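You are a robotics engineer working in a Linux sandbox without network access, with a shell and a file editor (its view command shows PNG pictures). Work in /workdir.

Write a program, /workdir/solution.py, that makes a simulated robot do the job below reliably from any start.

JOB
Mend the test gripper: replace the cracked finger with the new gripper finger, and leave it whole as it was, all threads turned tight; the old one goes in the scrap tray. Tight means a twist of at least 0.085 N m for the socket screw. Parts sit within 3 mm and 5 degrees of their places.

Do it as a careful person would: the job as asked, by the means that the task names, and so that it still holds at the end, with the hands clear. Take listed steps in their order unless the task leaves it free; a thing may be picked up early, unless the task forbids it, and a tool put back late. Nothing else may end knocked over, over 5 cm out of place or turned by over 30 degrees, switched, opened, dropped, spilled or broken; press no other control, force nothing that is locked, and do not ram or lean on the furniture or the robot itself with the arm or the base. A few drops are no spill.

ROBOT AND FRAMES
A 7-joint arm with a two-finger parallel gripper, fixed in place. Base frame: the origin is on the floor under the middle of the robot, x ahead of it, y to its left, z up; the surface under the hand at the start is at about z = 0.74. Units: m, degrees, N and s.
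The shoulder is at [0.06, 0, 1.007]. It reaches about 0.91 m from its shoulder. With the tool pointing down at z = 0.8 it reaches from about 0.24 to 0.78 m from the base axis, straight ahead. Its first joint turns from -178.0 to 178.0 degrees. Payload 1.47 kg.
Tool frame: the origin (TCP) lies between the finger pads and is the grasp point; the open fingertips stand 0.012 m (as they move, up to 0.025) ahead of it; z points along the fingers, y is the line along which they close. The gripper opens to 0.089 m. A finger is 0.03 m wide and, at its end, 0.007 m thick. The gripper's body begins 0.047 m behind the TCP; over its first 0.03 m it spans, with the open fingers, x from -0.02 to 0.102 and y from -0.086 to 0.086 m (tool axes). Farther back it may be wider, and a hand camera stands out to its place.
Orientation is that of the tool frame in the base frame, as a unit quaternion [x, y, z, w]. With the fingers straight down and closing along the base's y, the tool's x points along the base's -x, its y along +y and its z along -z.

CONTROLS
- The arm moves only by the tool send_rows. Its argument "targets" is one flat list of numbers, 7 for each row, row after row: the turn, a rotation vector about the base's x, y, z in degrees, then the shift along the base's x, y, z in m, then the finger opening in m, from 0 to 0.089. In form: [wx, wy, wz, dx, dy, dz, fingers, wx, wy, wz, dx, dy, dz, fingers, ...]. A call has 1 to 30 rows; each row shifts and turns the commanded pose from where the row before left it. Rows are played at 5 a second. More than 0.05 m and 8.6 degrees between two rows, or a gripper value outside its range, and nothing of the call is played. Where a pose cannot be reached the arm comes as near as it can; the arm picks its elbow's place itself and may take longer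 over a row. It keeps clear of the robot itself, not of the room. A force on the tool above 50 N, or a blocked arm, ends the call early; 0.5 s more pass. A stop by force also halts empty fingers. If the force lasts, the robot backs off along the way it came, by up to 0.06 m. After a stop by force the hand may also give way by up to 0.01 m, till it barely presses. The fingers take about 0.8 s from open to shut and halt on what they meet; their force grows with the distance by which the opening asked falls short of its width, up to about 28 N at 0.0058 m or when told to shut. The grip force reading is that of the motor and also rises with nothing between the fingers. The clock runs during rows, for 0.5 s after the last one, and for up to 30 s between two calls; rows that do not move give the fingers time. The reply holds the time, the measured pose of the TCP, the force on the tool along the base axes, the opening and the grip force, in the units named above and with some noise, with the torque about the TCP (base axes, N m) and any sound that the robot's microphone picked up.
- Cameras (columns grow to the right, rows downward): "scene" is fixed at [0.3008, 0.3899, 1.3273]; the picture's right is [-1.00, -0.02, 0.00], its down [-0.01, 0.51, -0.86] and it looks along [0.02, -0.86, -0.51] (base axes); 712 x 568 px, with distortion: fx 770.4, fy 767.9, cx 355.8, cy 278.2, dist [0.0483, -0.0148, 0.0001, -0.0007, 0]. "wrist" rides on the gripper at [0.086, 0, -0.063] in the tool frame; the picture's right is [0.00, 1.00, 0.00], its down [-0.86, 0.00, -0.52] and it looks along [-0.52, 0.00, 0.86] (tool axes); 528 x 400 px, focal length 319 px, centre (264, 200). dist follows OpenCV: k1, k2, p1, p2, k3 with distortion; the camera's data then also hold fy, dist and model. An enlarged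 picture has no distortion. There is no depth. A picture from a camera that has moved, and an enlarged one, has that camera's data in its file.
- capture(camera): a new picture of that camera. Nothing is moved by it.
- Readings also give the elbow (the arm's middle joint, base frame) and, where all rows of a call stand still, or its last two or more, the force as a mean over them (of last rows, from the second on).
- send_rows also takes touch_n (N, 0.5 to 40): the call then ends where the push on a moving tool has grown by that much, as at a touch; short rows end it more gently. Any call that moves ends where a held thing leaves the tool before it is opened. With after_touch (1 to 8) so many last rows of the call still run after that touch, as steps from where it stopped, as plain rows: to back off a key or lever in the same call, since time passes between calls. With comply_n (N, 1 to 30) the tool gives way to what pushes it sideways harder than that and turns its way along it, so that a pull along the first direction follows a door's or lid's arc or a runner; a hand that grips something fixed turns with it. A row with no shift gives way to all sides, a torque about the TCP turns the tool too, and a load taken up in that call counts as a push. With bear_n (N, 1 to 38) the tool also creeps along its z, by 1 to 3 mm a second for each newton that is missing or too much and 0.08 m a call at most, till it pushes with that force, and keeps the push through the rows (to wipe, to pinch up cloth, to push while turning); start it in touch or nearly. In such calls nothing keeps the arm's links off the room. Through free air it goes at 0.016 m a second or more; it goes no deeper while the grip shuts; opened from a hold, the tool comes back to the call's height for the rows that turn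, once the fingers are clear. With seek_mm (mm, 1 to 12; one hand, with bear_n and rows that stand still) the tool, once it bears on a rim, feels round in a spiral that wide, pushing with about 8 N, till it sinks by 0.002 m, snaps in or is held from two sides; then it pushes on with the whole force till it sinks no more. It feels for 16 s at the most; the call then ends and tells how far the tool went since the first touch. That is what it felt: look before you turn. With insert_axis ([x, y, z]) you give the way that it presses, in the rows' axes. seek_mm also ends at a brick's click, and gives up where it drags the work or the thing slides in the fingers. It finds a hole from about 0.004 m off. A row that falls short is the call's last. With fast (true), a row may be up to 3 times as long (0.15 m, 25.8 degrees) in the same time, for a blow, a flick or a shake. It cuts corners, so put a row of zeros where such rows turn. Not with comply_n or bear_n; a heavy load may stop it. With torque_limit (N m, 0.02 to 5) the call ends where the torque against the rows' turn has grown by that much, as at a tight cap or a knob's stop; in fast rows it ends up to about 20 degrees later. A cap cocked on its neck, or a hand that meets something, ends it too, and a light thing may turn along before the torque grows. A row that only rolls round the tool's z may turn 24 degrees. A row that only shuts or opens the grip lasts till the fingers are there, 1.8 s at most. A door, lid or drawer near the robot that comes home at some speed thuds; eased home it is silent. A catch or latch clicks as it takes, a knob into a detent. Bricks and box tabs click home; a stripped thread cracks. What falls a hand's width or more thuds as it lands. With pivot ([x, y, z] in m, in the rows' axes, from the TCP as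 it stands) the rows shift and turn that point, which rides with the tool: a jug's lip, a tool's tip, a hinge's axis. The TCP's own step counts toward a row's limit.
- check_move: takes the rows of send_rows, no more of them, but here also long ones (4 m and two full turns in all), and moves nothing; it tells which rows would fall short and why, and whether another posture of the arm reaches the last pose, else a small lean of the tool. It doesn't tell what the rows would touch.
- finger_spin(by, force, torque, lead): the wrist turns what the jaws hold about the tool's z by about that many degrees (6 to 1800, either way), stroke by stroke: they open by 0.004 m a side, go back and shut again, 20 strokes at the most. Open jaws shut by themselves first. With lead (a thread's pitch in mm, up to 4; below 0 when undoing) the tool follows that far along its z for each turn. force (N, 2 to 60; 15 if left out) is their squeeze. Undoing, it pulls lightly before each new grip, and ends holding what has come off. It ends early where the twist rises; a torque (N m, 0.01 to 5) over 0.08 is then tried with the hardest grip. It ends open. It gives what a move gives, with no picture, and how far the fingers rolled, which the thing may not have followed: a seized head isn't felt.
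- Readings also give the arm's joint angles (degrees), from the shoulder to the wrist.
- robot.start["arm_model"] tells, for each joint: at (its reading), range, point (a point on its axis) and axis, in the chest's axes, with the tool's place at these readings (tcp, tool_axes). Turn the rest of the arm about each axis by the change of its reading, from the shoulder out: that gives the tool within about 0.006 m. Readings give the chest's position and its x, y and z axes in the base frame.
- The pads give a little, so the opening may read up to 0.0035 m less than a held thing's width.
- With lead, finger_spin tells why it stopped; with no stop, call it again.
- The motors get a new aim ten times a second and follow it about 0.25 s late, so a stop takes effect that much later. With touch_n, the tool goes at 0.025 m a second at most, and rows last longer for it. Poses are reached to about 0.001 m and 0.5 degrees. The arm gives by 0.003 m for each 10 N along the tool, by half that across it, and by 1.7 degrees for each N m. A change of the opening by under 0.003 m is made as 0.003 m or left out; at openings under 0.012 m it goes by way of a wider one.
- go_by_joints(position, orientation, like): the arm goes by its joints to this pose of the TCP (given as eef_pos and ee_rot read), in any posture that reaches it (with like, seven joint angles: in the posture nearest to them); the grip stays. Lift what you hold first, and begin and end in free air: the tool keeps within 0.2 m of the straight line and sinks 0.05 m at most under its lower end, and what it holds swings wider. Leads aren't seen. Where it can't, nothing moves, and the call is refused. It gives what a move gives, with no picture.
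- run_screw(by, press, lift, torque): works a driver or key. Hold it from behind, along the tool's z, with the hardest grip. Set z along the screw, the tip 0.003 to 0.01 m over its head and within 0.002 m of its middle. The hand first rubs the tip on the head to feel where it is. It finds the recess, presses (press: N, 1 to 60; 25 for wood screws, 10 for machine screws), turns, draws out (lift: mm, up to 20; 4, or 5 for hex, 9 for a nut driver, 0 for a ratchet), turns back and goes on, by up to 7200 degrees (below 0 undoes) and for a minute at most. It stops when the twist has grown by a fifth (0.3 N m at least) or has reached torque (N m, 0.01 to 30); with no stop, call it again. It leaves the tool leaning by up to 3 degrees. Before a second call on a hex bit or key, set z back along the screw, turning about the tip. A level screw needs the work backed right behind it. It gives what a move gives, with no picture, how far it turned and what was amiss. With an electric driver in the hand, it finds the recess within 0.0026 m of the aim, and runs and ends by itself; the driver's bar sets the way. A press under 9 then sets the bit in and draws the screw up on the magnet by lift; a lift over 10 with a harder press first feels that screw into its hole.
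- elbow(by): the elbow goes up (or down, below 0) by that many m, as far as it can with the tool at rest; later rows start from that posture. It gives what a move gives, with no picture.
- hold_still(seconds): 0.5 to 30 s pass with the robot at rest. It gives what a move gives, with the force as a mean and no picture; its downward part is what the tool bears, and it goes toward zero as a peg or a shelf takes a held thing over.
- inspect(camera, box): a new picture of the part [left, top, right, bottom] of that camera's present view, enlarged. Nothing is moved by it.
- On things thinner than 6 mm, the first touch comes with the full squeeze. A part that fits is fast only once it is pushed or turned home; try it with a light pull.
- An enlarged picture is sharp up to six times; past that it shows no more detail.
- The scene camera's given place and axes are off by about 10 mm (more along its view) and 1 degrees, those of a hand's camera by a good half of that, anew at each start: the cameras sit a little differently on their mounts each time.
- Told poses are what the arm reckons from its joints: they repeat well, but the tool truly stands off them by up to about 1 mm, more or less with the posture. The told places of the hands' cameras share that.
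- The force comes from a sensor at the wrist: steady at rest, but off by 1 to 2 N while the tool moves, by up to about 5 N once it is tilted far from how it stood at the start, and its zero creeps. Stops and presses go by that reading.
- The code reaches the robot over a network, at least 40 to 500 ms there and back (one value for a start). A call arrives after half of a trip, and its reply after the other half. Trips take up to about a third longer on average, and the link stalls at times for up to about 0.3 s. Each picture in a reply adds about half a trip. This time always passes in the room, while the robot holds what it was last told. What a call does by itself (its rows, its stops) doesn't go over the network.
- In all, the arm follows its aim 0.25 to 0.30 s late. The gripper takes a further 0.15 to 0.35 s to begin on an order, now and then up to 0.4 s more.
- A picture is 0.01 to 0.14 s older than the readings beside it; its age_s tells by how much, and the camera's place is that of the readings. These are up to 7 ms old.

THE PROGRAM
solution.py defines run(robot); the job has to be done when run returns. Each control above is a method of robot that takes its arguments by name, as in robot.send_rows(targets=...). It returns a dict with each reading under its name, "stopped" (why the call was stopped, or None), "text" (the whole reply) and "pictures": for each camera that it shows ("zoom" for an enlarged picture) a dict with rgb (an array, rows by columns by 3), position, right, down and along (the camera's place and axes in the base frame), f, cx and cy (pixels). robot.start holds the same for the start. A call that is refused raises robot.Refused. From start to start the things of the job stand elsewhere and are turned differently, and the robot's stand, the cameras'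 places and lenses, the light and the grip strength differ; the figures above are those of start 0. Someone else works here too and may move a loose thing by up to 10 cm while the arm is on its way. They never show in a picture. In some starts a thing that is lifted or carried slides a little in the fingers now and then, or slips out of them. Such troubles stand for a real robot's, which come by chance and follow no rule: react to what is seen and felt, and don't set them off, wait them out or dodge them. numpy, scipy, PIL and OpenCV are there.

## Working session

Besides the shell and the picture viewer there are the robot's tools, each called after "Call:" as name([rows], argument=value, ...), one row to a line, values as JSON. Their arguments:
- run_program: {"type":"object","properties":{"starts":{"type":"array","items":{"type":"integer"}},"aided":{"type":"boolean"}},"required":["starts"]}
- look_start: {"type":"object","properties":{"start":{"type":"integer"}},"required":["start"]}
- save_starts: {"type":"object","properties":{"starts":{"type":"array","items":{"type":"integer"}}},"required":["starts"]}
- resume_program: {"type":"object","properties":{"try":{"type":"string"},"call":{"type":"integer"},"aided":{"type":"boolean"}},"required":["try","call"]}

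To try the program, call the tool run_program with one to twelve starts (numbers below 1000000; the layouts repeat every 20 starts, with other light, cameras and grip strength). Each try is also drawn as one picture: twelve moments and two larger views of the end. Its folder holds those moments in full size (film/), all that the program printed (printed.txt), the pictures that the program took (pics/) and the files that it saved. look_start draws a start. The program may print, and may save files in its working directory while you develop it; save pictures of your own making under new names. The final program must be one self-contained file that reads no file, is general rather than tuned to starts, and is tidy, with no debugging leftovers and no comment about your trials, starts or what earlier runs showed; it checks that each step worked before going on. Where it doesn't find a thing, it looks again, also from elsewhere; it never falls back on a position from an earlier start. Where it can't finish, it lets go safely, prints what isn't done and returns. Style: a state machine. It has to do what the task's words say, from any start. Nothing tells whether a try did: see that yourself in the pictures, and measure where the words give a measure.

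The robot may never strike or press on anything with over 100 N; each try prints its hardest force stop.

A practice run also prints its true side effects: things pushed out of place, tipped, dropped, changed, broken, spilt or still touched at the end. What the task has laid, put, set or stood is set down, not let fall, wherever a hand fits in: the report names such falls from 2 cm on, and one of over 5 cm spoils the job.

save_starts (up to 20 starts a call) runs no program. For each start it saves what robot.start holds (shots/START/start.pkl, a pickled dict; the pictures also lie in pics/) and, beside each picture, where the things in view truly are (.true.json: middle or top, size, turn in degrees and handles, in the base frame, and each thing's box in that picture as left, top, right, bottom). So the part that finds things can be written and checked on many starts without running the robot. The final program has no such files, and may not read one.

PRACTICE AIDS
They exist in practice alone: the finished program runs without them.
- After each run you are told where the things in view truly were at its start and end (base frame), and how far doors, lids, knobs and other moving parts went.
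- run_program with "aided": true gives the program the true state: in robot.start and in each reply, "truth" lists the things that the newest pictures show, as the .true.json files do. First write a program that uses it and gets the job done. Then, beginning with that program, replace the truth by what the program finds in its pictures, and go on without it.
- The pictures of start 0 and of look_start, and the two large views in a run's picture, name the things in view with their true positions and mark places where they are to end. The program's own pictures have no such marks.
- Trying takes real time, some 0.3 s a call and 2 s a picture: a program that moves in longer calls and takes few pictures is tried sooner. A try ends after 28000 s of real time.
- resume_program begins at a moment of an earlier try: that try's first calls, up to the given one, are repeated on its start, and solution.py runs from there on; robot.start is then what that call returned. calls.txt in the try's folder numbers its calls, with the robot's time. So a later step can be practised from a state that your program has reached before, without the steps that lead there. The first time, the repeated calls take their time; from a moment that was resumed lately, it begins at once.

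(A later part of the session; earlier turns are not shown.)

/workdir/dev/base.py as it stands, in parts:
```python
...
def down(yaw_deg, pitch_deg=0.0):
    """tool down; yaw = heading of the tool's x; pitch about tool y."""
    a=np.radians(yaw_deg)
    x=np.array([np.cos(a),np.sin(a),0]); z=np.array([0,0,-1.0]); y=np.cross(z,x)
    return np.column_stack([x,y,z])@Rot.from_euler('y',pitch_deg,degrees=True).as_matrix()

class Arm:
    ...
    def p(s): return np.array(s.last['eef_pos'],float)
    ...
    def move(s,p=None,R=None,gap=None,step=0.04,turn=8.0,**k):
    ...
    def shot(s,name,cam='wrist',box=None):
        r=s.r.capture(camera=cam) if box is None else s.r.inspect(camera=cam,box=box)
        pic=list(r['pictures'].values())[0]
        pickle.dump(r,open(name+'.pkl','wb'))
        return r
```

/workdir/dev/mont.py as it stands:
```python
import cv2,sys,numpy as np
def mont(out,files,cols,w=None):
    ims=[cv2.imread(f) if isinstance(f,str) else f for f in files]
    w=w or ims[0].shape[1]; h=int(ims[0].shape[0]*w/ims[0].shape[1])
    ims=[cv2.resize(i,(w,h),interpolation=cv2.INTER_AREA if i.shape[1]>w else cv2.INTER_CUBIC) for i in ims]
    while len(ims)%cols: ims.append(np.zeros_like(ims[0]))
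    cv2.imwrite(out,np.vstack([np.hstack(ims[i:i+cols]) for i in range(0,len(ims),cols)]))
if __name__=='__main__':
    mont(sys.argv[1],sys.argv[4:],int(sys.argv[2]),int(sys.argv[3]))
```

View /workdir/dev/m.png

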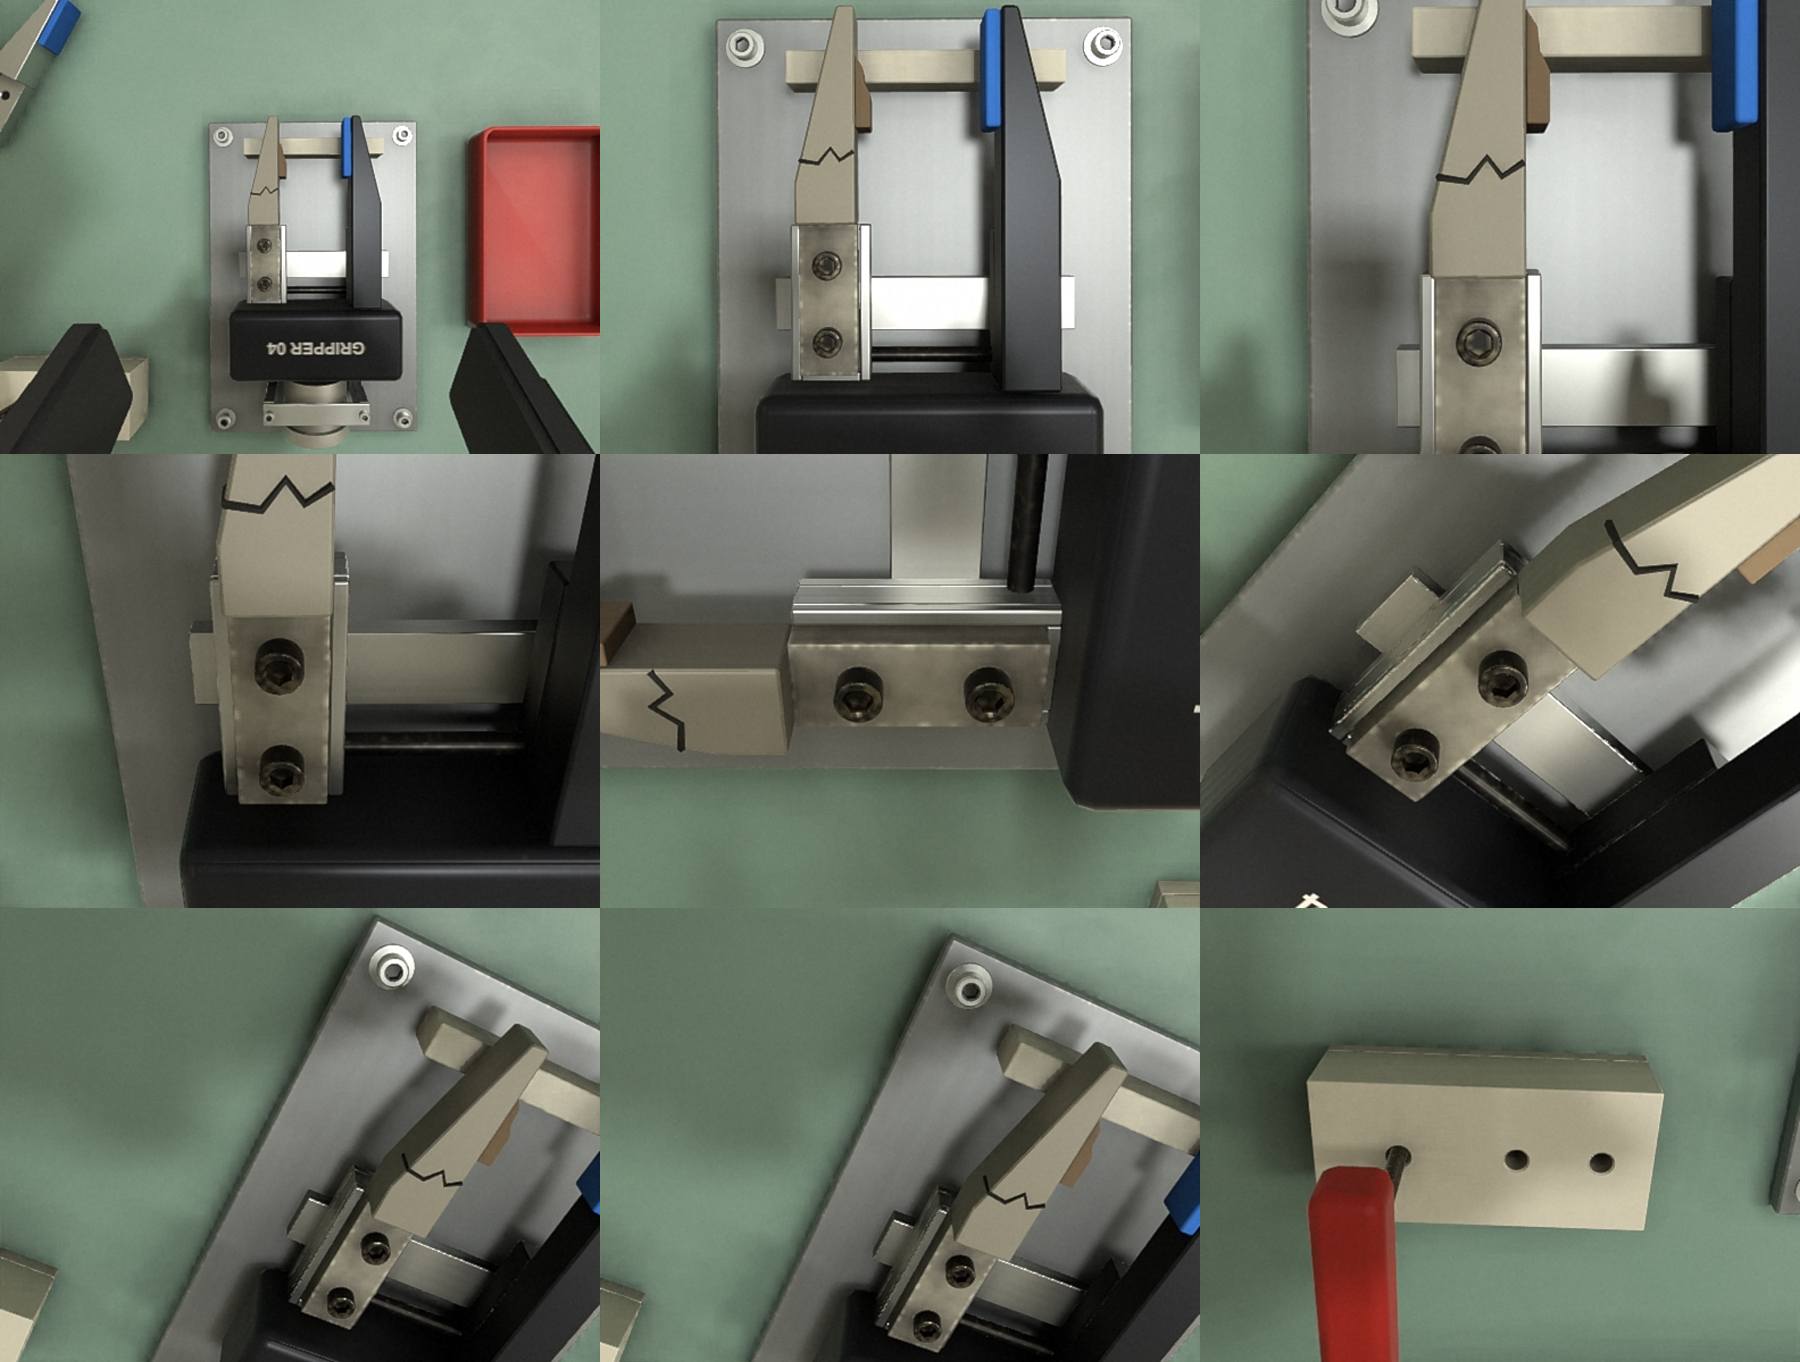

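```bash
cd /workdir; cat > dev/lay.py <<'EOF'
import json,pickle,numpy as np
for s in range(20):
    t=json.load(open(f'shots/{s}/pics/000_scene.true.json'))['things']
    d=pickle.load(open(f'shots/{s}/start.pkl','rb'))
    sc=[np.array(x['centre']) for x in t if x['name']=='socket screw']
    cf=[x for x in t if x['name']=='cracked finger'][0]
    a=np.radians(cf['yaw']+90); u=np.array([np.cos(a),np.sin(a),0]); v=np.array([-u[1],u[0],0])
    o=(sc[0]+sc[1])/2
    L=lambda p:(round(float((np.array(p)-o)@u),3),round(float((np.array(p)-o)@v),3))
    rad=np.degrees(np.arctan2(o[1],o[0]-0.06))
    out=f"{s:2d} r={np.hypot(o[0]-0.06,o[1]):.2f} rad={rad:4.0f} u={np.degrees(a):4.0f} base{L([0,0,0])} tcp{L(d['eef_pos'])} ch={d['chest position'][2]} sh={d['arm_model']['point'][0]}"
    for n,k in (('gripper finger','nf'),('hex key','key'),('tool block','blk'),('scrap tray','tray'),('leaflet','lf')):
        x=[x for x in t if x['name']==n]
        if x: out+=f" {k}{L(x[0]['centre'])}@{(x[0]['yaw']-cf['yaw']+180)%360-180:.0f}"
    print(out)
EOF
python3 dev/lay.py; python3 -c "
import pickle
for s in (1,8,17): print(pickle.load(open(f'/workdir/shots/{s}/start.pkl','rb'))['arm_model'])"
```

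```text
 0 r=0.51 rad= -63 u= -45 base(-0.526, 0.114) tcp(-0.083, 0.107) ch=1.007 sh=[0.06, 0.0, 0.0] nf(-0.183, -0.052)@133 key(0.081, -0.202)@12 tray(-0.021, 0.204)@0 lf(0.247, 0.122)@4
 1 r=0.64 rad=  76 u=  90 base(-0.626, 0.214) tcp(-0.271, 0.036) ch=1.0071 sh=[0.06, 0.0, 0.0] nf(-0.092, -0.118)@-96 key(0.038, -0.146)@-7 tray(-0.021, 0.204)@0
 2 r=0.48 rad=  42 u=  45 base(-0.526, 0.064) tcp(-0.087, -0.083) ch=1.0069 sh=[0.06, 0.0, 0.0] nf(-0.109, -0.127)@158 key(0.04, -0.179)@31 blk(0.028, -0.157)@31 tray(-0.021, 0.204)@0
 3 r=0.58 rad=  43 u=  45 base(-0.626, 0.064) tcp(-0.093, 0.07) ch=1.007 sh=[0.06, 0.0, 0.0] nf(-0.163, -0.121)@71 key(0.026, -0.2)@11 blk(0.023, -0.175)@11 tray(-0.021, 0.204)@0
 4 r=0.56 rad= -61 u= -45 base(-0.576, 0.114) tcp(-0.124, 0.28) ch=1.007 sh=[0.06, 0.0, 0.0] nf(-0.054, -0.166)@-63 tray(-0.021, 0.204)@0
 5 r=0.53 rad=  48 u=  45 base(-0.576, 0.014) tcp(-0.116, -0.174) ch=1.0069 sh=[0.06, 0.0, 0.0] nf(-0.074, -0.156)@-81 key(0.0, -0.168)@4 blk(-0.0, -0.142)@4 lf(0.262, -0.062)@2
 6 r=0.58 rad=  48 u=  45 base(-0.626, 0.014) tcp(-0.256, 0.368) ch=1.0069 sh=[0.06, 0.0, 0.0] nf(-0.117, -0.147)@-12 tray(-0.022, 0.204)@0
 7 r=0.51 rad= -63 u= -45 base(-0.526, 0.114) tcp(-0.106, -0.014) ch=1.0069 sh=[0.06, 0.0, 0.0] nf(-0.104, -0.141)@-18 key(0.088, -0.183)@18 blk(0.082, -0.158)@18 tray(-0.021, 0.204)@0
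 8 r=0.42 rad=  -9 u=   0 base(-0.476, 0.064) tcp(-0.115, -0.022) ch=1.007 sh=[0.06, 0.0, 0.0] nf(-0.103, -0.165)@55 key(0.023, -0.193)@-10 blk(0.029, -0.168)@-10 tray(-0.021, 0.204)@0
 9 r=0.56 rad=  27 u=  45 base(-0.576, 0.214) tcp(-0.18, 0.302) ch=1.0071 sh=[0.06, 0.0, 0.0] nf(-0.137, -0.16)@-126 tray(-0.021, 0.203)@0
10 r=0.48 rad= -70 u= -45 base(-0.476, 0.164) tcp(-0.058, 0.362) ch=1.0069 sh=[0.06, 0.0, 0.0] nf(-0.079, -0.1)@-140 tray(-0.021, 0.204)@0 lf(0.283, 0.573)@0
11 r=0.59 rad= -55 u= -45 base(-0.626, 0.064) tcp(-0.117, 0.018) ch=1.0072 sh=[0.06, 0.0, 0.0] nf(-0.144, -0.182)@134 key(0.062, -0.161)@10 blk(0.06, -0.135)@10 tray(-0.021, 0.204)@0
12 r=0.53 rad=  43 u=  45 base(-0.576, 0.064) tcp(-0.192, 0.261) ch=1.0072 sh=[0.06, 0.0, 0.0] nf(-0.143, 0.017)@72 tray(-0.022, 0.204)@0
13 r=0.50 rad=  72 u=  90 base(-0.476, 0.214) tcp(-0.088, -0.142) ch=1.0072 sh=[0.06, 0.0, 0.0] nf(-0.147, -0.102)@6 key(0.1, -0.178)@5 blk(0.1, -0.152)@5
14 r=0.59 rad= -16 u=   0 base(-0.626, 0.164) tcp(-0.325, -0.157) ch=1.0069 sh=[0.06, 0.0, 0.0] nf(-0.097, -0.161)@52 key(0.041, -0.17)@22 blk(0.033, -0.145)@22
15 r=0.60 rad=  33 u=  45 base(-0.626, 0.164) tcp(-0.263, 0.134) ch=1.007 sh=[0.06, 0.0, 0.0] nf(-0.154, -0.139)@-41 key(-0.049, -0.198)@-3 blk(-0.045, -0.172)@-3 tray(-0.021, 0.204)@0
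16 r=0.45 rad= -22 u=   0 base(-0.476, 0.164) tcp(-0.05, 0.344) ch=1.0068 sh=[0.06, 0.0, 0.0] nf(-0.064, -0.194)@92 tray(-0.021, 0.204)@0
17 r=0.47 rad=  -2 u=   0 base(-0.526, 0.014) tcp(-0.109, 0.035) ch=1.007 sh=[0.06, 0.0, 0.0] nf(-0.146, -0.185)@-29 key(0.098, -0.175)@-1 blk(0.1, -0.149)@-1 tray(-0.021, 0.204)@0
18 r=0.45 rad= -22 u=   0 base(-0.476, 0.164) tcp(-0.017, -0.097) ch=1.0069 sh=[0.06, 0.0, 0.0] nf(-0.072, -0.128)@-49 key(0.048, -0.203)@12 blk(0.045, -0.177)@12 tray(-0.021, 0.204)@0 lf(0.275, 0.061)@-10
19 r=0.53 rad=  20 u=  45 base(-0.526, 0.264) tcp(-0.144, 0.353) ch=1.007 sh=[0.06, 0.0, 0.0] nf(-0.103, -0.104)@168 tray(-0.02, 0.204)@0
{'at': [72.53, -20.37, -0.7, 125.17, -0.25, 75.21, -108.12], 'range': [[-175.0, 175.0], [-116.0, 118.0], [-175.0, 175.0], [-3.0, 181.0], [-175.0, 175.0], [-95.0, 178.0], [-175.0, 175.0]], 'point': [[0.06, 0.0, 0.0], [0.06, 0.0, 0.0], [0.0294, -0.0973, 0.2747], [0.0448, -0.0505, 0.293], [0.1539, 0.283, 0.2804], [0.1539, 0.283, 0.2804], [0.1774, 0.3552, 0.1833]], 'axis': [[0.0, 0.0, 1.0], [-0.9539, 0.3002, 0.0], [-0.1045, -0.332, 0.9375], [-0.9504, 0.3111, 0.0042], [0.2997, 0.9192, -0.2555], [-0.9507, 0.31, 0.0], [-0.0001, -0.0002, -1.0]], 'slides': [False, False, False, False, False, False, False], 'tcp': [0.1774, 0.3552, 0.0336], 'tool_axes': [[-1.0, -0.0011, 0.0001], [-0.0011, 1.0, -0.0002], [-0.0001, -0.0002, -1.0]]}
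{'at': [-105.68, -66.0, 42.91, 119.86, 42.16, 112.09, 113.81], 'range': [[-175.0, 175.0], [-116.0, 118.0], [-175.0, 175.0], [-3.0, 181.0], [-175.0, 175.0], [-95.0, 178.0], [-175.0, 175.0]], 'point': [[0.06, 0.0, 0.0], [0.06, 0.0, 0.0], [0.1324, 0.2577, 0.1192], [0.1625, 0.233, 0.1543], [0.33, -0.0159, 0.3368], [0.33, -0.0159, 0.3368], [0.3608, -0.0856, 0.24]], 'axis': [[0.0, 0.0, 1.0], [0.9628, -0.2703, 0.0], [0.247, 0.8795, 0.4067], [0.78, 0.0686, -0.622], [0.3756, -0.8463, 0.3778], [0.9141, 0.4054, -0.0006], [0.0002, -0.0019, -1.0]], 'slides': [False, False, False, False, False, False, False], 'tcp': [0.3608, -0.0859, 0.0902], 'tool_axes': [[-1.0, -0.0019, -0.0002], [-0.0019, 1.0, -0.0019], [0.0002, -0.0019, -1.0]]}
{'at': [78.77, -46.0, -48.73, 117.48, -32.98, 95.54, -143.28], 'range': [[-175.0, 175.0], [-116.0, 118.0], [-175.0, 175.0], [-3.0, 181.0], [-175.0, 175.0], [-95.0, 178.0], [-175.0, 175.0]], 'point': [[0.06, 0.0, 0.0], [0.06, 0.0, 0.0], [0.0189, -0.2067, 0.2035], [0.0623, -0.1908, 0.2284], [0.3555, -0.0249, 0.3276], [0.3555, -0.0249, 0.3276], [0.4169, 0.0206, 0.2309]], 'axis': [[0.0, 0.0, 1.0], [-0.9808, 0.1948, 0.0], [-0.1402, -0.7056, 0.6947], [-0.5452, 0.6406, 0.5407], [0.7979, 0.5943, 0.1004], [-0.5973, 0.802, -0.0011], [0.0038, 0.0014, -1.0]], 'slides': [False, False, False, False, False, False, False], 'tcp': [0.4174, 0.0208, 0.0811], 'tool_axes': [[-1.0, 0.0008, -0.0038], [0.0008, 1.0, 0.0014], [0.0038, 0.0014, -1.0]]}
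```

```bash
cd /workdir; cat >> dev/base.py <<'EOF'

def like(p,yaw):
    q1=np.degrees(np.arctan2(p[1],p[0]-0.06))
    return [float(q1),0.0,0.0,105.0,0.0,75.0,float((q1-yaw+180)%360-180)]
def jump(a,p,yaw,pitch=0):
    a.last=a.r.go_by_joints(position=[float(x) for x in p],orientation=[float(x) for x in Rot.from_matrix(down(yaw,pitch)).as_quat()],like=like(p,yaw))
    return a.last
def brief(tag,r):
    keep=[l for l in r['text'].split('\n') if not l.startswith(('chest','elbow'))]
    print(tag,'|',' | '.join(keep),'| stopped:',r['stopped'])
def truth(r):
    T={}
    for t in r.get('truth',[]): T.setdefault(t['name'],[]).append(t)
    return T
def tshow(r,names=('socket screw','hex key','cracked finger','gripper finger')):
    for t in r.get('truth',[]):
        if t['name'] in names: print('    T',t['name'],t.get('centre'),t.get('size'),t.get('yaw'),t.get('tilt'),t.get('foot_top_z'))
EOF
cat > dev/ex2.py <<'EOF'
def run(robot):
    a=Arm(robot); T=truth(robot.start)
    key=T['hex key'][0]; h=np.array(key['handles'][0]); yaw=key['yaw']+90
    print(key)
    brief('jump',jump(a,[0.45,-0.05,1.05],0))
    a.move([0.40,-0.15,0.95],down(0)); a.shot('nf0')
    a.move([0.36,-0.2,0.87],down(0)); a.shot('nf1')
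    a.move([0.36,-0.2,0.87],down(-60)); a.shot('nf2')
    a.move([0.36,-0.2,0.87],down(60)); a.shot('nf3')
    a.move([0.45,-0.19,0.95],down(0))
    brief('over',a.move(h+[0,0,0.10],down(yaw))); a.shot('k0')
    a.move(h+[0,0,0.04],down(yaw),gap=0.04); a.shot('k1')
    brief('at',a.move(h+[0,0,0.005],down(yaw),step=0.02)); a.shot('k2')
    brief('shut',a.move(gap=0.0)); r=a.shot('k3'); tshow(r)
    brief('lift',a.move(a.p+[0,0,0.06],step=0.015)); r=a.shot('k4'); tshow(r); a.shot('k4z','wrist',[198,150,330,250])
    s=np.array(T['socket screw'][1]['centre'])
    a.move([s[0],s[1],0.91],down(0))
    brief('over screw',a.move([s[0],s[1],0.784+0.099+0.006],down(0),step=0.01)); r=a.shot('s0'); tshow(r); a.shot('s0z','wrist',[198,150,330,250])
    a.shot('s0s','scene',[230,170,380,320])
    for i in range(4):
        a.last=robot.run_screw(by=-720,press=10,lift=5); brief('run',a.last); print(a.last.keys())
        r=a.shot(f's{i+1}z','wrist',[198,150,330,250]); tshow(r)
EOF
cat dev/base.py dev/ex2.py > solution.py
```

```text
(no output)
```

Call:
run_program(starts=[17], aided=true)

```text
start 17: the program ran to its end; ended at 30 s after 34 calls; force stops 0; side effects: none; picture: runs/003_start17/film.png
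truly, at the start (base frame, m): gripper finger middle [0.38, -0.199, 0.75], turned -119.0 degrees; socket screw middle [0.539, -0.014, 0.773], turned -90.0 degrees; socket screw middle [0.513, -0.014, 0.773], turned -90.0 degrees; cracked finger middle [0.489, -0.011, 0.778], turned -90.0 degrees; scrap top [0.505, 0.19, 0.744], turned -90.0 degrees; hex key middle [0.624, -0.189, 0.797], turned -91.0 degrees; scrap tray middle [0.505, 0.19, 0.754], turned -90.0 degrees; tool block middle [0.626, -0.163, 0.756], turned -91.0 degrees
truly, at the end (base frame, m): gripper finger middle [0.38, -0.199, 0.75], turned -119.0 degrees; socket screw middle [0.539, -0.014, 0.773], turned -90.0 degrees; socket screw middle [0.513, -0.014, 0.773], turned -90.0 degrees; cracked finger middle [0.489, -0.011, 0.778], turned -90.0 degrees; scrap top [0.505, 0.19, 0.744], turned -90.0 degrees; hex key middle [0.531, 0.0, 0.788], turned -113.0 degrees; tool block middle [0.626, -0.163, 0.756], turned -92.0 degrees; scrap tray middle [0.505, 0.19, 0.754], turned -90.0 degrees; leaflet middle [0.829, -0.002, 0.873], turned -85.0 degrees; plug-in relay middle [0.538, 0.355, 0.758], turned -90.0 degrees; plug-in relay middle [0.47, 0.355, 0.758], turned -90.0 degrees; processor card middle [0.622, 0.348, 0.776], turned -90.0 degrees; card stand middle [0.625, 0.348, 0.748], turned -90.0 degrees
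os', 'ee_rot', 'ft_force', 'wrist_torque', 'finger_gap', 'grip_force', 'joint angles', 'elbow', 'chest position', 'chest axes', 'turned', 'truth', 'pictures'])
    T gripper finger [0.38, -0.199, 0.75] [0.025, 0.124, 0.02] -119.0 0 [0.74, 0.76]
    T socket screw [0.539, -0.014, 0.773] [0.01, 0.01, 0.021] -90.0 0 [0.763, 0.784]
    T socket screw [0.513, -0.014, 0.773] [0.01, 0.01, 0.021] -90.0 0 [0.763, 0.784]
    T cracked finger [0.489, -0.011, 0.778] [0.025, 0.124, 0.02] -90.0 0 [0.768, 0.788]
    T hex key [0.531, 0.0, 0.788] [0.016, 0.056, 0.102] -113.0 104 [0.748, 0.829]
run | t: 29.1 | eef_pos: [0.5129, -0.0141, 0.8893] | ee_rot: [1.0, 0.002, 0.0, -0.001] | ft_force: [0.0, 0.0, 0.0] | wrist_torque: [-0.01, 0.0, 0.0] | finger_gap: 0.0 | grip_force: 20.6 | joint angles: [4.0, 2.5, -5.8, 127.6, 0.4, 49.8, -2.3] | turned: 0.0 | stopped: shut, and nothing is held | stopped: shut, and nothing is held
dict_keys(['stopped', 'text', 't', 'eef_pos', 'ee_rot', 'ft_force', 'wrist_torque', 'finger_gap', 'grip_force', 'joint angles', 'elbow', 'chest position', 'chest axes', 'turned', 'truth', 'pictures'])
    T gripper finger [0.38, -0.199, 0.75] [0.025, 0.124, 0.02] -119.0 0 [0.74, 0.76]
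    T socket screw [0.539, -0.014, 0.773] [0.01, 0.01, 0.021] -90.0 0 [0.763, 0.784]
    T socket screw [0.513, -0.014, 0.773] [0.01, 0.01, 0.021] -90.0 0 [0.763, 0.784]
    T cracked finger [0.489, -0.011, 0.778] [0.025, 0.124, 0.02] -90.0 0 [0.768, 0.788]
    T hex key [0.531, 0.0, 0.788] [0.016, 0.056, 0.102] -113.0 104 [0.748, 0.829]
run | t: 29.4 | eef_pos: [0.5128, -0.0141, 0.8893] | ee_rot: [1.0, 0.002, 0.0, -0.001] | ft_force: [0.0, 0.1, 0.1] | wrist_torque: [-0.01, 0.01, 0.0] | finger_gap: 0.0 | grip_force: 21.0 | joint angles: [4.0, 2.5, -5.8, 127.6, 0.4, 49.8, -2.3] | turned: 0.0 | stopped: shut, and nothing is held | stopped: shut, and nothing is held
dict_keys(['stopped', 'text', 't', 'eef_pos', 'ee_rot', 'ft_force', 'wrist_torque', 'finger_gap', 'grip_force', 'joint angles', 'elbow', 'chest position', 'chest axes', 'turned', 'truth', 'pictures'])
    T gripper finger [0.38, -0.199, 0.75] [0.025, 0.124, 0.02] -119.0 0 [0.74, 0.76]
    T socket screw [0.539, -0.014, 0.773] [0.01, 0.01, 0.021] -90.0 0 [0.763, 0.784]
    T socket screw [0.513, -0.014, 0.773] [0.01, 0.01, 0.021] -90.0 0 [0.763, 0.784]
    T cracked finger [0.489, -0.011, 0.778] [0.025, 0.124, 0.02] -90.0 0 [0.768, 0.788]
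    T hex key [0.531, 0.0, 0.788] [0.016, 0.056, 0.102] -113.0 104 [0.748, 0.829]
```

```bash
cd /workdir; R=runs/003_start17; grep -v "^dict_keys\|    T [gsc]" $R/printed.txt | cut -c1-420 | head -20; ls $R/pics | grep png | tr '\n' ' '; cat > dev/pk.py <<'EOF'
import pickle,sys,cv2
sys.path.insert(0,'/workdir/dev')
from mont import mont
def load(run,n):
    r=pickle.load(open(f'{run}/{n}.pkl','rb')); return r,list(r['pictures'].values())[0]
if __name__=='__main__':
    run=sys.argv[1]
    mont('/workdir/dev/m.png',[load(run,n)[1]['rgb'][:,:,::-1].copy() for n in sys.argv[4:]],int(sys.argv[2]),int(sys.argv[3]))
EOF
python3 dev/pk.py $R 4 440 nf1 nf2 k0 k1 k2 k3 k4 s0
```

```text
{'name': 'hex key', 'centre': [0.624, -0.189, 0.797], 'size': [0.016, 0.056, 0.102], 'yaw': -91.0, 'tilt': 2, 'foot_top_z': [0.745, 0.849], 'handles': [[0.622, -0.189, 0.839]]}
jump | t: 3.5 | eef_pos: [0.4504, -0.0502, 1.0498] | ee_rot: [1.0, -0.001, -0.002, 0.0] | ft_force: [-0.1, -0.2, 0.0] | wrist_torque: [0.01, -0.01, 0.01] | finger_gap: 0.0888 | grip_force: 0.0 | joint angles: [-6.7, -16.5, -0.5, 120.2, -0.2, 76.4, -7.1] | stopped: None
over | t: 17.1 | eef_pos: [0.6219, -0.1895, 0.9396] | ee_rot: [1.0, -0.006, -0.001, 0.0] | ft_force: [-0.1, 0.0, 0.3] | wrist_torque: [0.0, -0.01, 0.0] | finger_gap: 0.0888 | grip_force: 0.0 | joint angles: [-9.1, 25.7, -12.0, 87.8, 5.6, 67.2, -21.4] | joints allow a turn about the tool's z of: [220.0, -160.0] | stopped: None
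at | t: 20.3 | eef_pos: [0.6224, -0.1886, 0.8443] | ee_rot: [1.0, -0.01, 0.0, 0.003] | ft_force: [-0.2, 0.2, -0.1] | wrist_torque: [-0.02, -0.03, 0.0] | finger_gap: 0.0404 | grip_force: 0.0 | joint angles: [-9.2, 31.3, -11.1, 95.5, 6.8, 53.8, -21.6] | joints allow a turn about the tool's z of: [220.0, -190.0] | stopped: None
shut | t: 22.0 | eef_pos: [0.6223, -0.1885, 0.8443] | ee_rot: [1.0, -0.01, 0.0, 0.003] | ft_force: [-0.1, 0.2, 0.3] | mean force: [-0.15, 0.11, 0.11] | wrist_torque: [-0.01, -0.02, 0.0] | finger_gap: 0.0156 | grip_force: 28.1 | joint angles: [-9.1, 31.3, -11.1, 95.5, 6.8, 53.8, -21.6] | joints allow a turn about the tool's z of: [220.0, -190.0] | stopped: None
    T hex key [0.624, -0.189, 0.797] [0.016, 0.056, 0.102] -91.0 2 [0.745, 0.849]
lift | t: 23.9 | eef_pos: [0.6222, -0.1891, 0.9039] | ee_rot: [1.0, -0.01, -0.001, 0.003] | ft_force: [-0.3, 0.0, -0.7] | wrist_torque: [0.0, -0.03, 0.01] | finger_gap: 0.0156 | grip_force: 27.6 | joint angles: [-9.0, 27.2, -11.6, 91.6, 5.6, 61.8, -20.9] | joints allow a turn about the tool's z of: [220.0, -170.0] | stopped: None
    T hex key [0.624, -0.19, 0.857] [0.016, 0.056, 0.102] -91.0 2 [0.805, 0.908]
over screw | t: 27.6 | eef_pos: [0.5129, -0.0141, 0.8891] | ee_rot: [1.0, 0.002, 0.0, -0.001] | ft_force: [-0.1, 0.1, 0.2] | wrist_torque: [-0.02, 0.0, 0.0] | finger_gap: 0.0 | grip_force: 20.5 | joint angles: [4.0, 2.6, -5.8, 127.6, 0.4, 49.8, -2.3] | joints allow a turn about the tool's z of: [170.0, -170.0] | heard: thud | stopped: None
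    T hex key [0.531, 0.0, 0.788] [0.016, 0.056, 0.102] -113.0 104 [0.748, 0.829]
run | t: 28.4 | eef_pos: [0.5128, -0.0141, 0.8893] | ee_rot: [1.0, 0.002, 0.0, -0.001] | ft_force: [-0.1, 0.2, 0.0] | wrist_torque: [-0.02, 0.0, 0.0] | finger_gap: 0.0 | grip_force: 20.3 | joint angles: [4.0, 2.5, -5.8, 127.6, 0.4, 49.8, -2.3] | turned: 0.0 | stopped: shut, and nothing is held | stopped: shut, and nothing is held
    T hex key [0.531, 0.0, 0.788] [0.016, 0.056, 0.102] -113.0 104 [0.748, 0.829]
run | t: 28.7 | eef_pos: [0.5128, -0.0141, 0.8893] | ee_rot: [1.0, 0.002, 0.0, -0.001] | ft_force: [-0.2, 0.3, -0.1] | wrist_torque: [-0.04, -0.02, 0.0] | finger_gap: 0.0 | grip_force: 20.2 | joint angles: [4.0, 2.5, -5.8, 127.6, 0.4, 49.8, -2.3] | turned: 0.0 | stopped: shut, and nothing is held | stopped: shut, and nothing is held
    T hex key [0.531, 0.0, 0.788] [0.016, 0.056, 0.102] -113.0 104 [0.748, 0.829]
run | t: 29.1 | eef_pos: [0.5129, -0.0141, 0.8893] | ee_rot: [1.0, 0.002, 0.0, -0.001] | ft_force: [0.0, 0.0, 0.0] | wrist_torque: [-0.01, 0.0, 0.0] | finger_gap: 0.0 | grip_force: 20.6 | joint angles: [4.0, 2.5, -5.8, 127.6, 0.4, 49.8, -2.3] | turned: 0.0 | stopped: shut, and nothing is held | stopped: shut, and nothing is held
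    T hex key [0.531, 0.0, 0.788] [0.016, 0.056, 0.102] -113.0 104 [0.748, 0.829]
run | t: 29.4 | eef_pos: [0.5128, -0.0141, 0.8893] | ee_rot: [1.0, 0.002, 0.0, -0.001] | ft_force: [0.0, 0.1, 0.1] | wrist_torque: [-0.01, 0.01, 0.0] | finger_gap: 0.0 | grip_force: 21.0 | joint angles: [4.0, 2.5, -5.8, 127.6, 0.4, 49.8, -2.3] | turned: 0.0 | stopped: shut, and nothing is held | stopped: shut, and nothing is held
    T hex key [0.531, 0.0, 0.788] [0.016, 0.056, 0.102] -113.0 104 [0.748, 0.829]
000_scene.png 000_wrist.png 004_wrist.png 006_wrist.png 008_wrist.png 011_wrist.png 014_wrist.png 017_wrist.png 019_wrist.png 021_wrist.png 023_wrist.png 025_zoom.png 028_wrist.png 029_zoom.png 030_zoom.png 032_zoom.png 034_zoom.png 037_zoom.png 039_zoom.png 
```

View /workdir/dev/m.png

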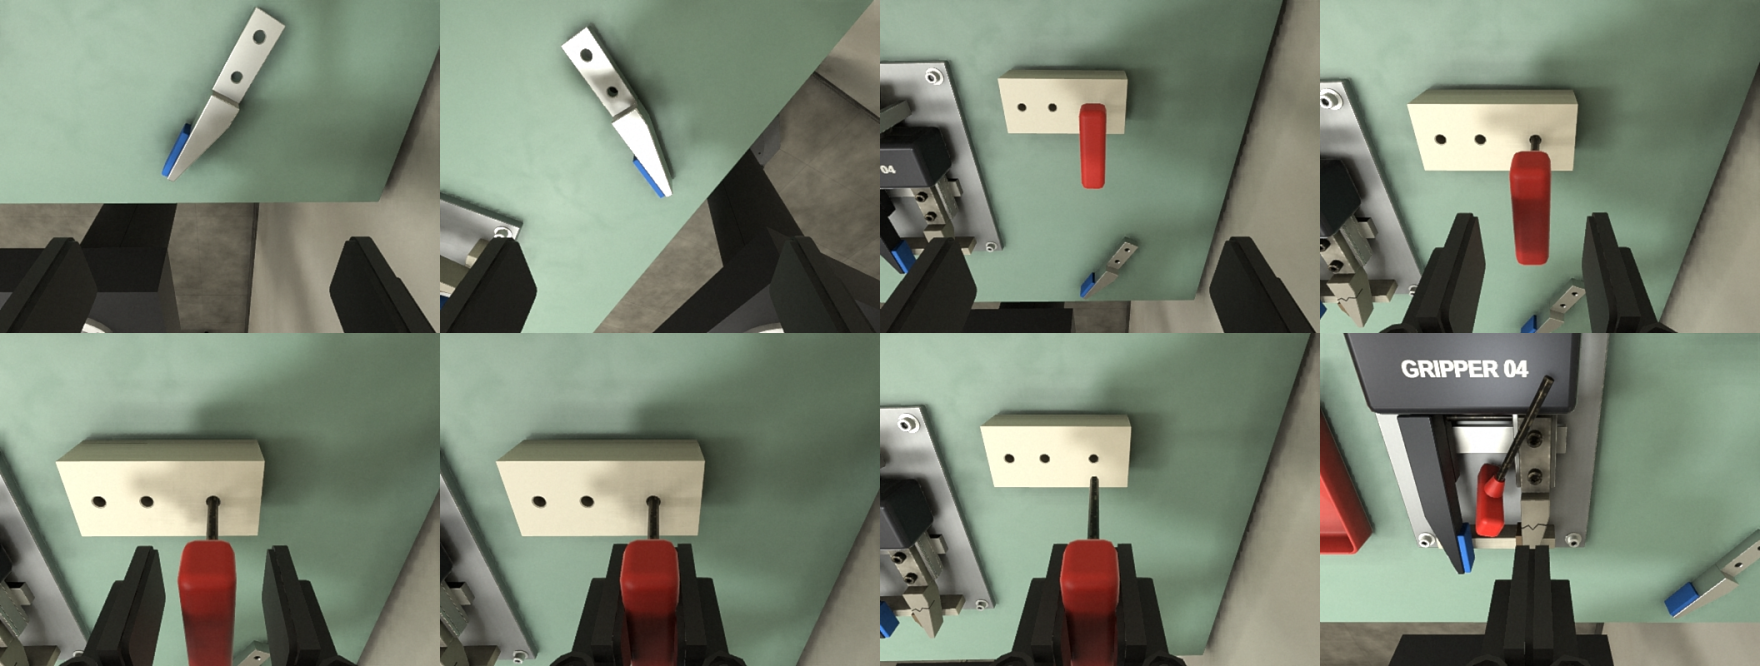

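```bash
cd /workdir; R=runs/003_start17; cat $R/calls.txt | tail -16; ls $R/film; python3 dev/mont.py dev/m.png 3 560 $(ls $R/film/*.png | tail -6)
```

```text
19 23.9 s send_rows
20 24.1 s capture
21 24.2 s inspect
22 26.3 s send_rows
23 27.6 s send_rows
24 27.7 s capture
25 27.9 s inspect
26 28.2 s inspect
27 28.4 s run_screw
28 28.5 s inspect
29 28.7 s run_screw
30 28.9 s inspect
31 29.1 s run_screw
32 29.2 s inspect
33 29.4 s run_screw
34 29.6 s inspect
00_0s.png
01_5s.png
02_5s.png
03_13s.png
04_13s.png
05_19s.png
06_19s.png
07_24s.png
08_24s.png
09_29s.png
10_29s.png
11_30s.png
```

View /workdir/runs/003_start17/film.png

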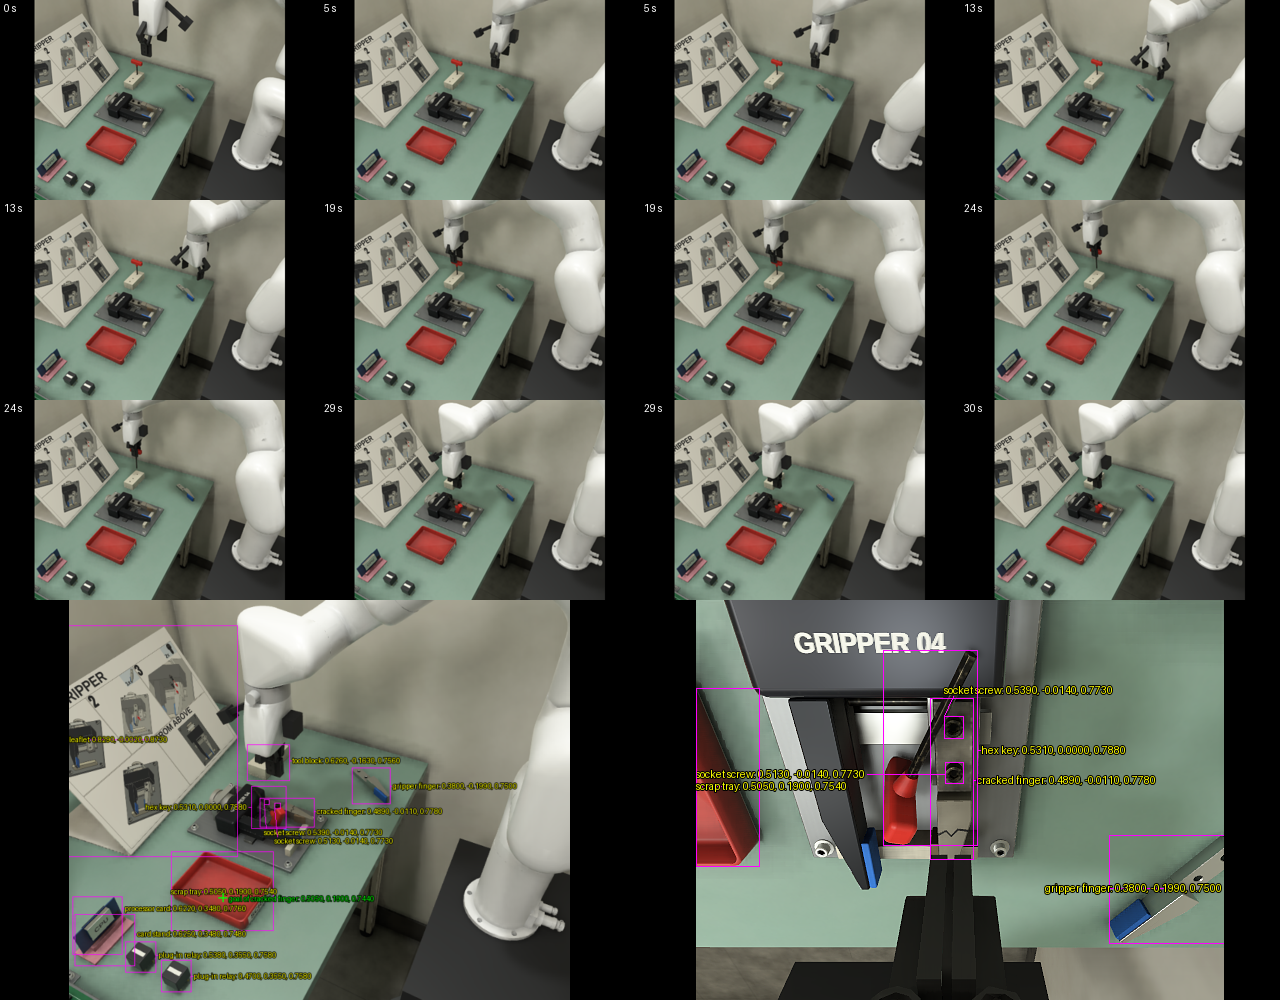

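```bash
cd /workdir; cat > dev/ex3.py <<'EOF'
def run(robot):
    a=Arm(robot); a.gap=0.0
    brief('up',a.move(a.p+[0,0,0.04],step=0.015))
    p0=a.p; p1=np.array([0.513,-0.014,p0[2]])
    for k in range(1,7):
        brief('carry',a.move(p0+(p1-p0)*k/6,down(0),step=0.015))
    r=a.shot('s'); tshow(r)
    brief('over screw',a.move([0.513,-0.014,0.784+0.099+0.006],down(0),step=0.01)); r=a.shot('s0'); tshow(r); a.shot('s0z','wrist',[198,150,330,250])
    for i in range(4):
        a.last=robot.run_screw(by=-720,press=10,lift=5); brief('run',a.last)
        r=a.shot(f's{i+1}z','wrist',[198,150,330,250]); tshow(r,('socket screw','hex key'))
EOF
sed -i "s/('chest','elbow')/('chest','elbow','joints allow')/" dev/base.py
cat dev/base.py dev/ex3.py > solution.py
```

```text
(no output)
```

Call:
resume_program(try="003_start17", call=21, aided=true)

```text
start 17: the program ran to its end; ended at 211 s after 19 calls; force stops 0; side effects: gr key is still touched; picture: runs/004_start17/film.png
truly, at the start (base frame, m): gripper finger middle [0.38, -0.199, 0.75], turned -119.0 degrees; socket screw middle [0.539, -0.014, 0.773], turned -90.0 degrees; socket screw middle [0.513, -0.014, 0.773], turned -90.0 degrees; cracked finger middle [0.489, -0.011, 0.778], turned -90.0 degrees; scrap top [0.505, 0.19, 0.744], turned -90.0 degrees; hex key middle [0.624, -0.189, 0.797], turned -91.0 degrees; scrap tray middle [0.505, 0.19, 0.754], turned -90.0 degrees; tool block middle [0.626, -0.163, 0.756], turned -91.0 degrees
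truly, at the end (base frame, m): gripper finger middle [0.38, -0.199, 0.75], turned -119.0 degrees; socket screw middle [0.539, -0.014, 0.773], turned -90.0 degrees; socket screw middle [0.513, -0.014, 0.778], turned -105.0 degrees; cracked finger middle [0.489, -0.011, 0.778], turned -90.0 degrees; scrap top [0.505, 0.19, 0.744], turned -90.0 degrees; hex key middle [0.513, -0.014, 0.836], turned -122.0 degrees; tool block middle [0.626, -0.163, 0.756], turned -92.0 degrees; scrap tray middle [0.505, 0.19, 0.754], turned -90.0 degrees; leaflet middle [0.829, -0.002, 0.873], turned -85.0 degrees; plug-in relay middle [0.538, 0.355, 0.758], turned -90.0 degrees; plug-in relay middle [0.47, 0.355, 0.758], turned -90.0 degrees; processor card middle [0.622, 0.348, 0.776], turned -90.0 degrees; card stand middle [0.625, 0.348, 0.748], turned -90.0 degrees; motor driver middle [0.39, 0.385, 0.753], turned -90.0 degrees
0.021] -90.0 0 [0.763, 0.784]
    T socket screw [0.513, -0.014, 0.773] [0.01, 0.01, 0.021] -90.0 0 [0.763, 0.784]
    T cracked finger [0.489, -0.011, 0.778] [0.025, 0.124, 0.02] -90.0 0 [0.768, 0.788]
    T hex key [0.514, -0.014, 0.835] [0.016, 0.056, 0.102] -90.0 1 [0.784, 0.886]
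run | t: 91.4 | eef_pos: [0.5113, -0.0126, 0.8916] | ee_rot: [0.307, 0.952, -0.003, 0.015] | ft_force: [-0.2, 0.1, -0.5] | wrist_torque: [-0.01, -0.02, -0.01] | finger_gap: 0.016 | grip_force: 28.3 | joint angles: [-2.5, 1.0, 1.2, 129.3, -1.1, 48.1, -144.8] | turned: -71.0 | stopped: None
    T socket screw [0.539, -0.014, 0.773] [0.01, 0.01, 0.021] -90.0 0 [0.763, 0.784]
    T socket screw [0.513, -0.014, 0.774] [0.01, 0.01, 0.021] 76.0 0 [0.763, 0.784]
    T hex key [0.511, -0.013, 0.838] [0.016, 0.056, 0.102] 54.0 1 [0.786, 0.889]
run | t: 142.6 | eef_pos: [0.5117, -0.0137, 0.8969] | ee_rot: [0.361, 0.933, 0.0, 0.008] | ft_force: [0.1, 0.3, -0.4] | wrist_torque: [-0.03, 0.0, 0.01] | finger_gap: 0.016 | grip_force: 28.0 | joint angles: [-6.4, 1.0, 4.8, 128.2, -0.6, 49.9, -139.0] | turned: -614.0 | stopped: None
    T socket screw [0.539, -0.014, 0.773] [0.01, 0.01, 0.021] -90.0 0 [0.763, 0.784]
    T socket screw [0.513, -0.014, 0.776] [0.01, 0.01, 0.021] 87.0 0 [0.765, 0.786]
    T hex key [0.511, -0.014, 0.84] [0.016, 0.056, 0.102] 48.0 1 [0.788, 0.892]
run | t: 190.4 | eef_pos: [0.5126, -0.0133, 0.8929] | ee_rot: [0.5, 0.866, 0.0, -0.002] | ft_force: [1.4, 0.2, -2.1] | wrist_torque: [-0.05, -0.16, 0.0] | finger_gap: 0.016 | grip_force: 27.9 | joint angles: [-7.9, 2.3, 6.2, 127.1, -0.2, 50.8, -121.6] | turned: -719.0 | stopped: None
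    T socket screw [0.539, -0.014, 0.773] [0.01, 0.01, 0.021] -90.0 0 [0.763, 0.784]
    T socket screw [0.513, -0.014, 0.778] [0.01, 0.01, 0.021] 70.0 0 [0.767, 0.788]
    T hex key [0.512, -0.013, 0.836] [0.016, 0.056, 0.102] 30.0 1 [0.785, 0.888]
run | t: 211.2 | eef_pos: [0.512, -0.0128, 0.8907] | ee_rot: [0.964, -0.267, 0.006, -0.004] | ft_force: [-0.8, 2.4, 0.7] | wrist_torque: [-0.05, 0.06, -0.49] | finger_gap: 0.0164 | grip_force: 28.0 | joint angles: [-5.2, 1.7, 3.4, 128.4, 0.3, 49.1, 29.1] | turned: -206.0 | stopped: the grip bears no more twist | stopped: the grip bears no more twist
    T socket screw [0.539, -0.014, 0.773] [0.01, 0.01, 0.021] -90.0 0 [0.763, 0.784]
    T socket screw [0.513, -0.014, 0.778] [0.01, 0.01, 0.021] -105.0 0 [0.767, 0.788]
    T hex key [0.513, -0.014, 0.836] [0.016, 0.056, 0.102] -122.0 0 [0.785, 0.887]
```

```bash
cd /workdir; R=runs/004_start17; grep -v "    T [gsc]" $R/printed.txt | cut -c1-200 | head -11; python3 dev/pk.py $R 3 500 s0 s0z s1z s2z s3z s4z; cat $R/calls.txt | tail -12
```

```text
up | t: 25.6 | eef_pos: [0.6218, -0.1889, 0.9438] | ee_rot: [1.0, -0.01, -0.001, 0.003] | ft_force: [0.0, 0.0, -0.3] | wrist_torque: [0.01, -0.01, 0.0] | finger_gap: 0.0156 | grip_force: 27.8 | joint 
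carry | t: 26.9 | eef_pos: [0.604, -0.1593, 0.9442] | ee_rot: [1.0, 0.001, 0.0, -0.001] | ft_force: [0.1, 0.1, -0.1] | wrist_torque: [0.01, 0.02, 0.0] | finger_gap: 0.0156 | grip_force: 28.1 | joint a
carry | t: 28.2 | eef_pos: [0.5857, -0.1309, 0.9431] | ee_rot: [1.0, 0.001, 0.0, -0.001] | ft_force: [-0.1, -0.1, -0.4] | wrist_torque: [0.04, -0.01, 0.0] | finger_gap: 0.0156 | grip_force: 28.1 | joi
carry | t: 29.5 | eef_pos: [0.567, -0.102, 0.9439] | ee_rot: [1.0, 0.001, 0.0, 0.0] | ft_force: [-0.1, 0.0, -0.4] | wrist_torque: [0.01, 0.0, 0.0] | finger_gap: 0.0156 | grip_force: 27.8 | joint angle
carry | t: 30.8 | eef_pos: [0.5498, -0.0716, 0.9444] | ee_rot: [1.0, -0.003, 0.001, 0.0] | ft_force: [0.0, 0.1, -0.3] | wrist_torque: [-0.01, 0.0, 0.0] | finger_gap: 0.016 | grip_force: 27.5 | joint a
carry | t: 32.1 | eef_pos: [0.5311, -0.0438, 0.9436] | ee_rot: [1.0, 0.003, -0.003, 0.003] | ft_force: [-0.1, 0.3, -0.1] | wrist_torque: [-0.04, -0.03, 0.0] | finger_gap: 0.016 | grip_force: 28.2 | jo
carry | t: 33.4 | eef_pos: [0.5127, -0.0137, 0.9436] | ee_rot: [1.0, -0.004, 0.002, 0.001] | ft_force: [-0.2, 0.2, -0.2] | wrist_torque: [-0.02, -0.03, -0.01] | finger_gap: 0.016 | grip_force: 27.5 | 
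    T hex key [0.514, -0.014, 0.89] [0.016, 0.056, 0.102] -90.0 1 [0.838, 0.941]
over screw | t: 35.5 | eef_pos: [0.5131, -0.0137, 0.8893] | ee_rot: [1.0, 0.001, 0.002, 0.0] | ft_force: [0.0, -0.1, -0.3] | wrist_torque: [0.03, -0.01, 0.01] | finger_gap: 0.016 | grip_force: 28.2 | 
    T hex key [0.514, -0.014, 0.835] [0.016, 0.056, 0.102] -90.0 1 [0.784, 0.886]
run | t: 91.4 | eef_pos: [0.5113, -0.0126, 0.8916] | ee_rot: [0.307, 0.952, -0.003, 0.015] | ft_force: [-0.2, 0.1, -0.5] | wrist_torque: [-0.01, -0.02, -0.01] | finger_gap: 0.016 | grip_force: 28.3 | 
29 33.5 s capture
30 35.5 s send_rows
31 35.6 s capture
32 35.8 s inspect
33 91.4 s run_screw
34 91.5 s inspect
35 142.6 s run_screw
36 142.7 s inspect
37 190.4 s run_screw
38 190.6 s inspect
39 211.2 s run_screw
40 211.3 s inspect
```

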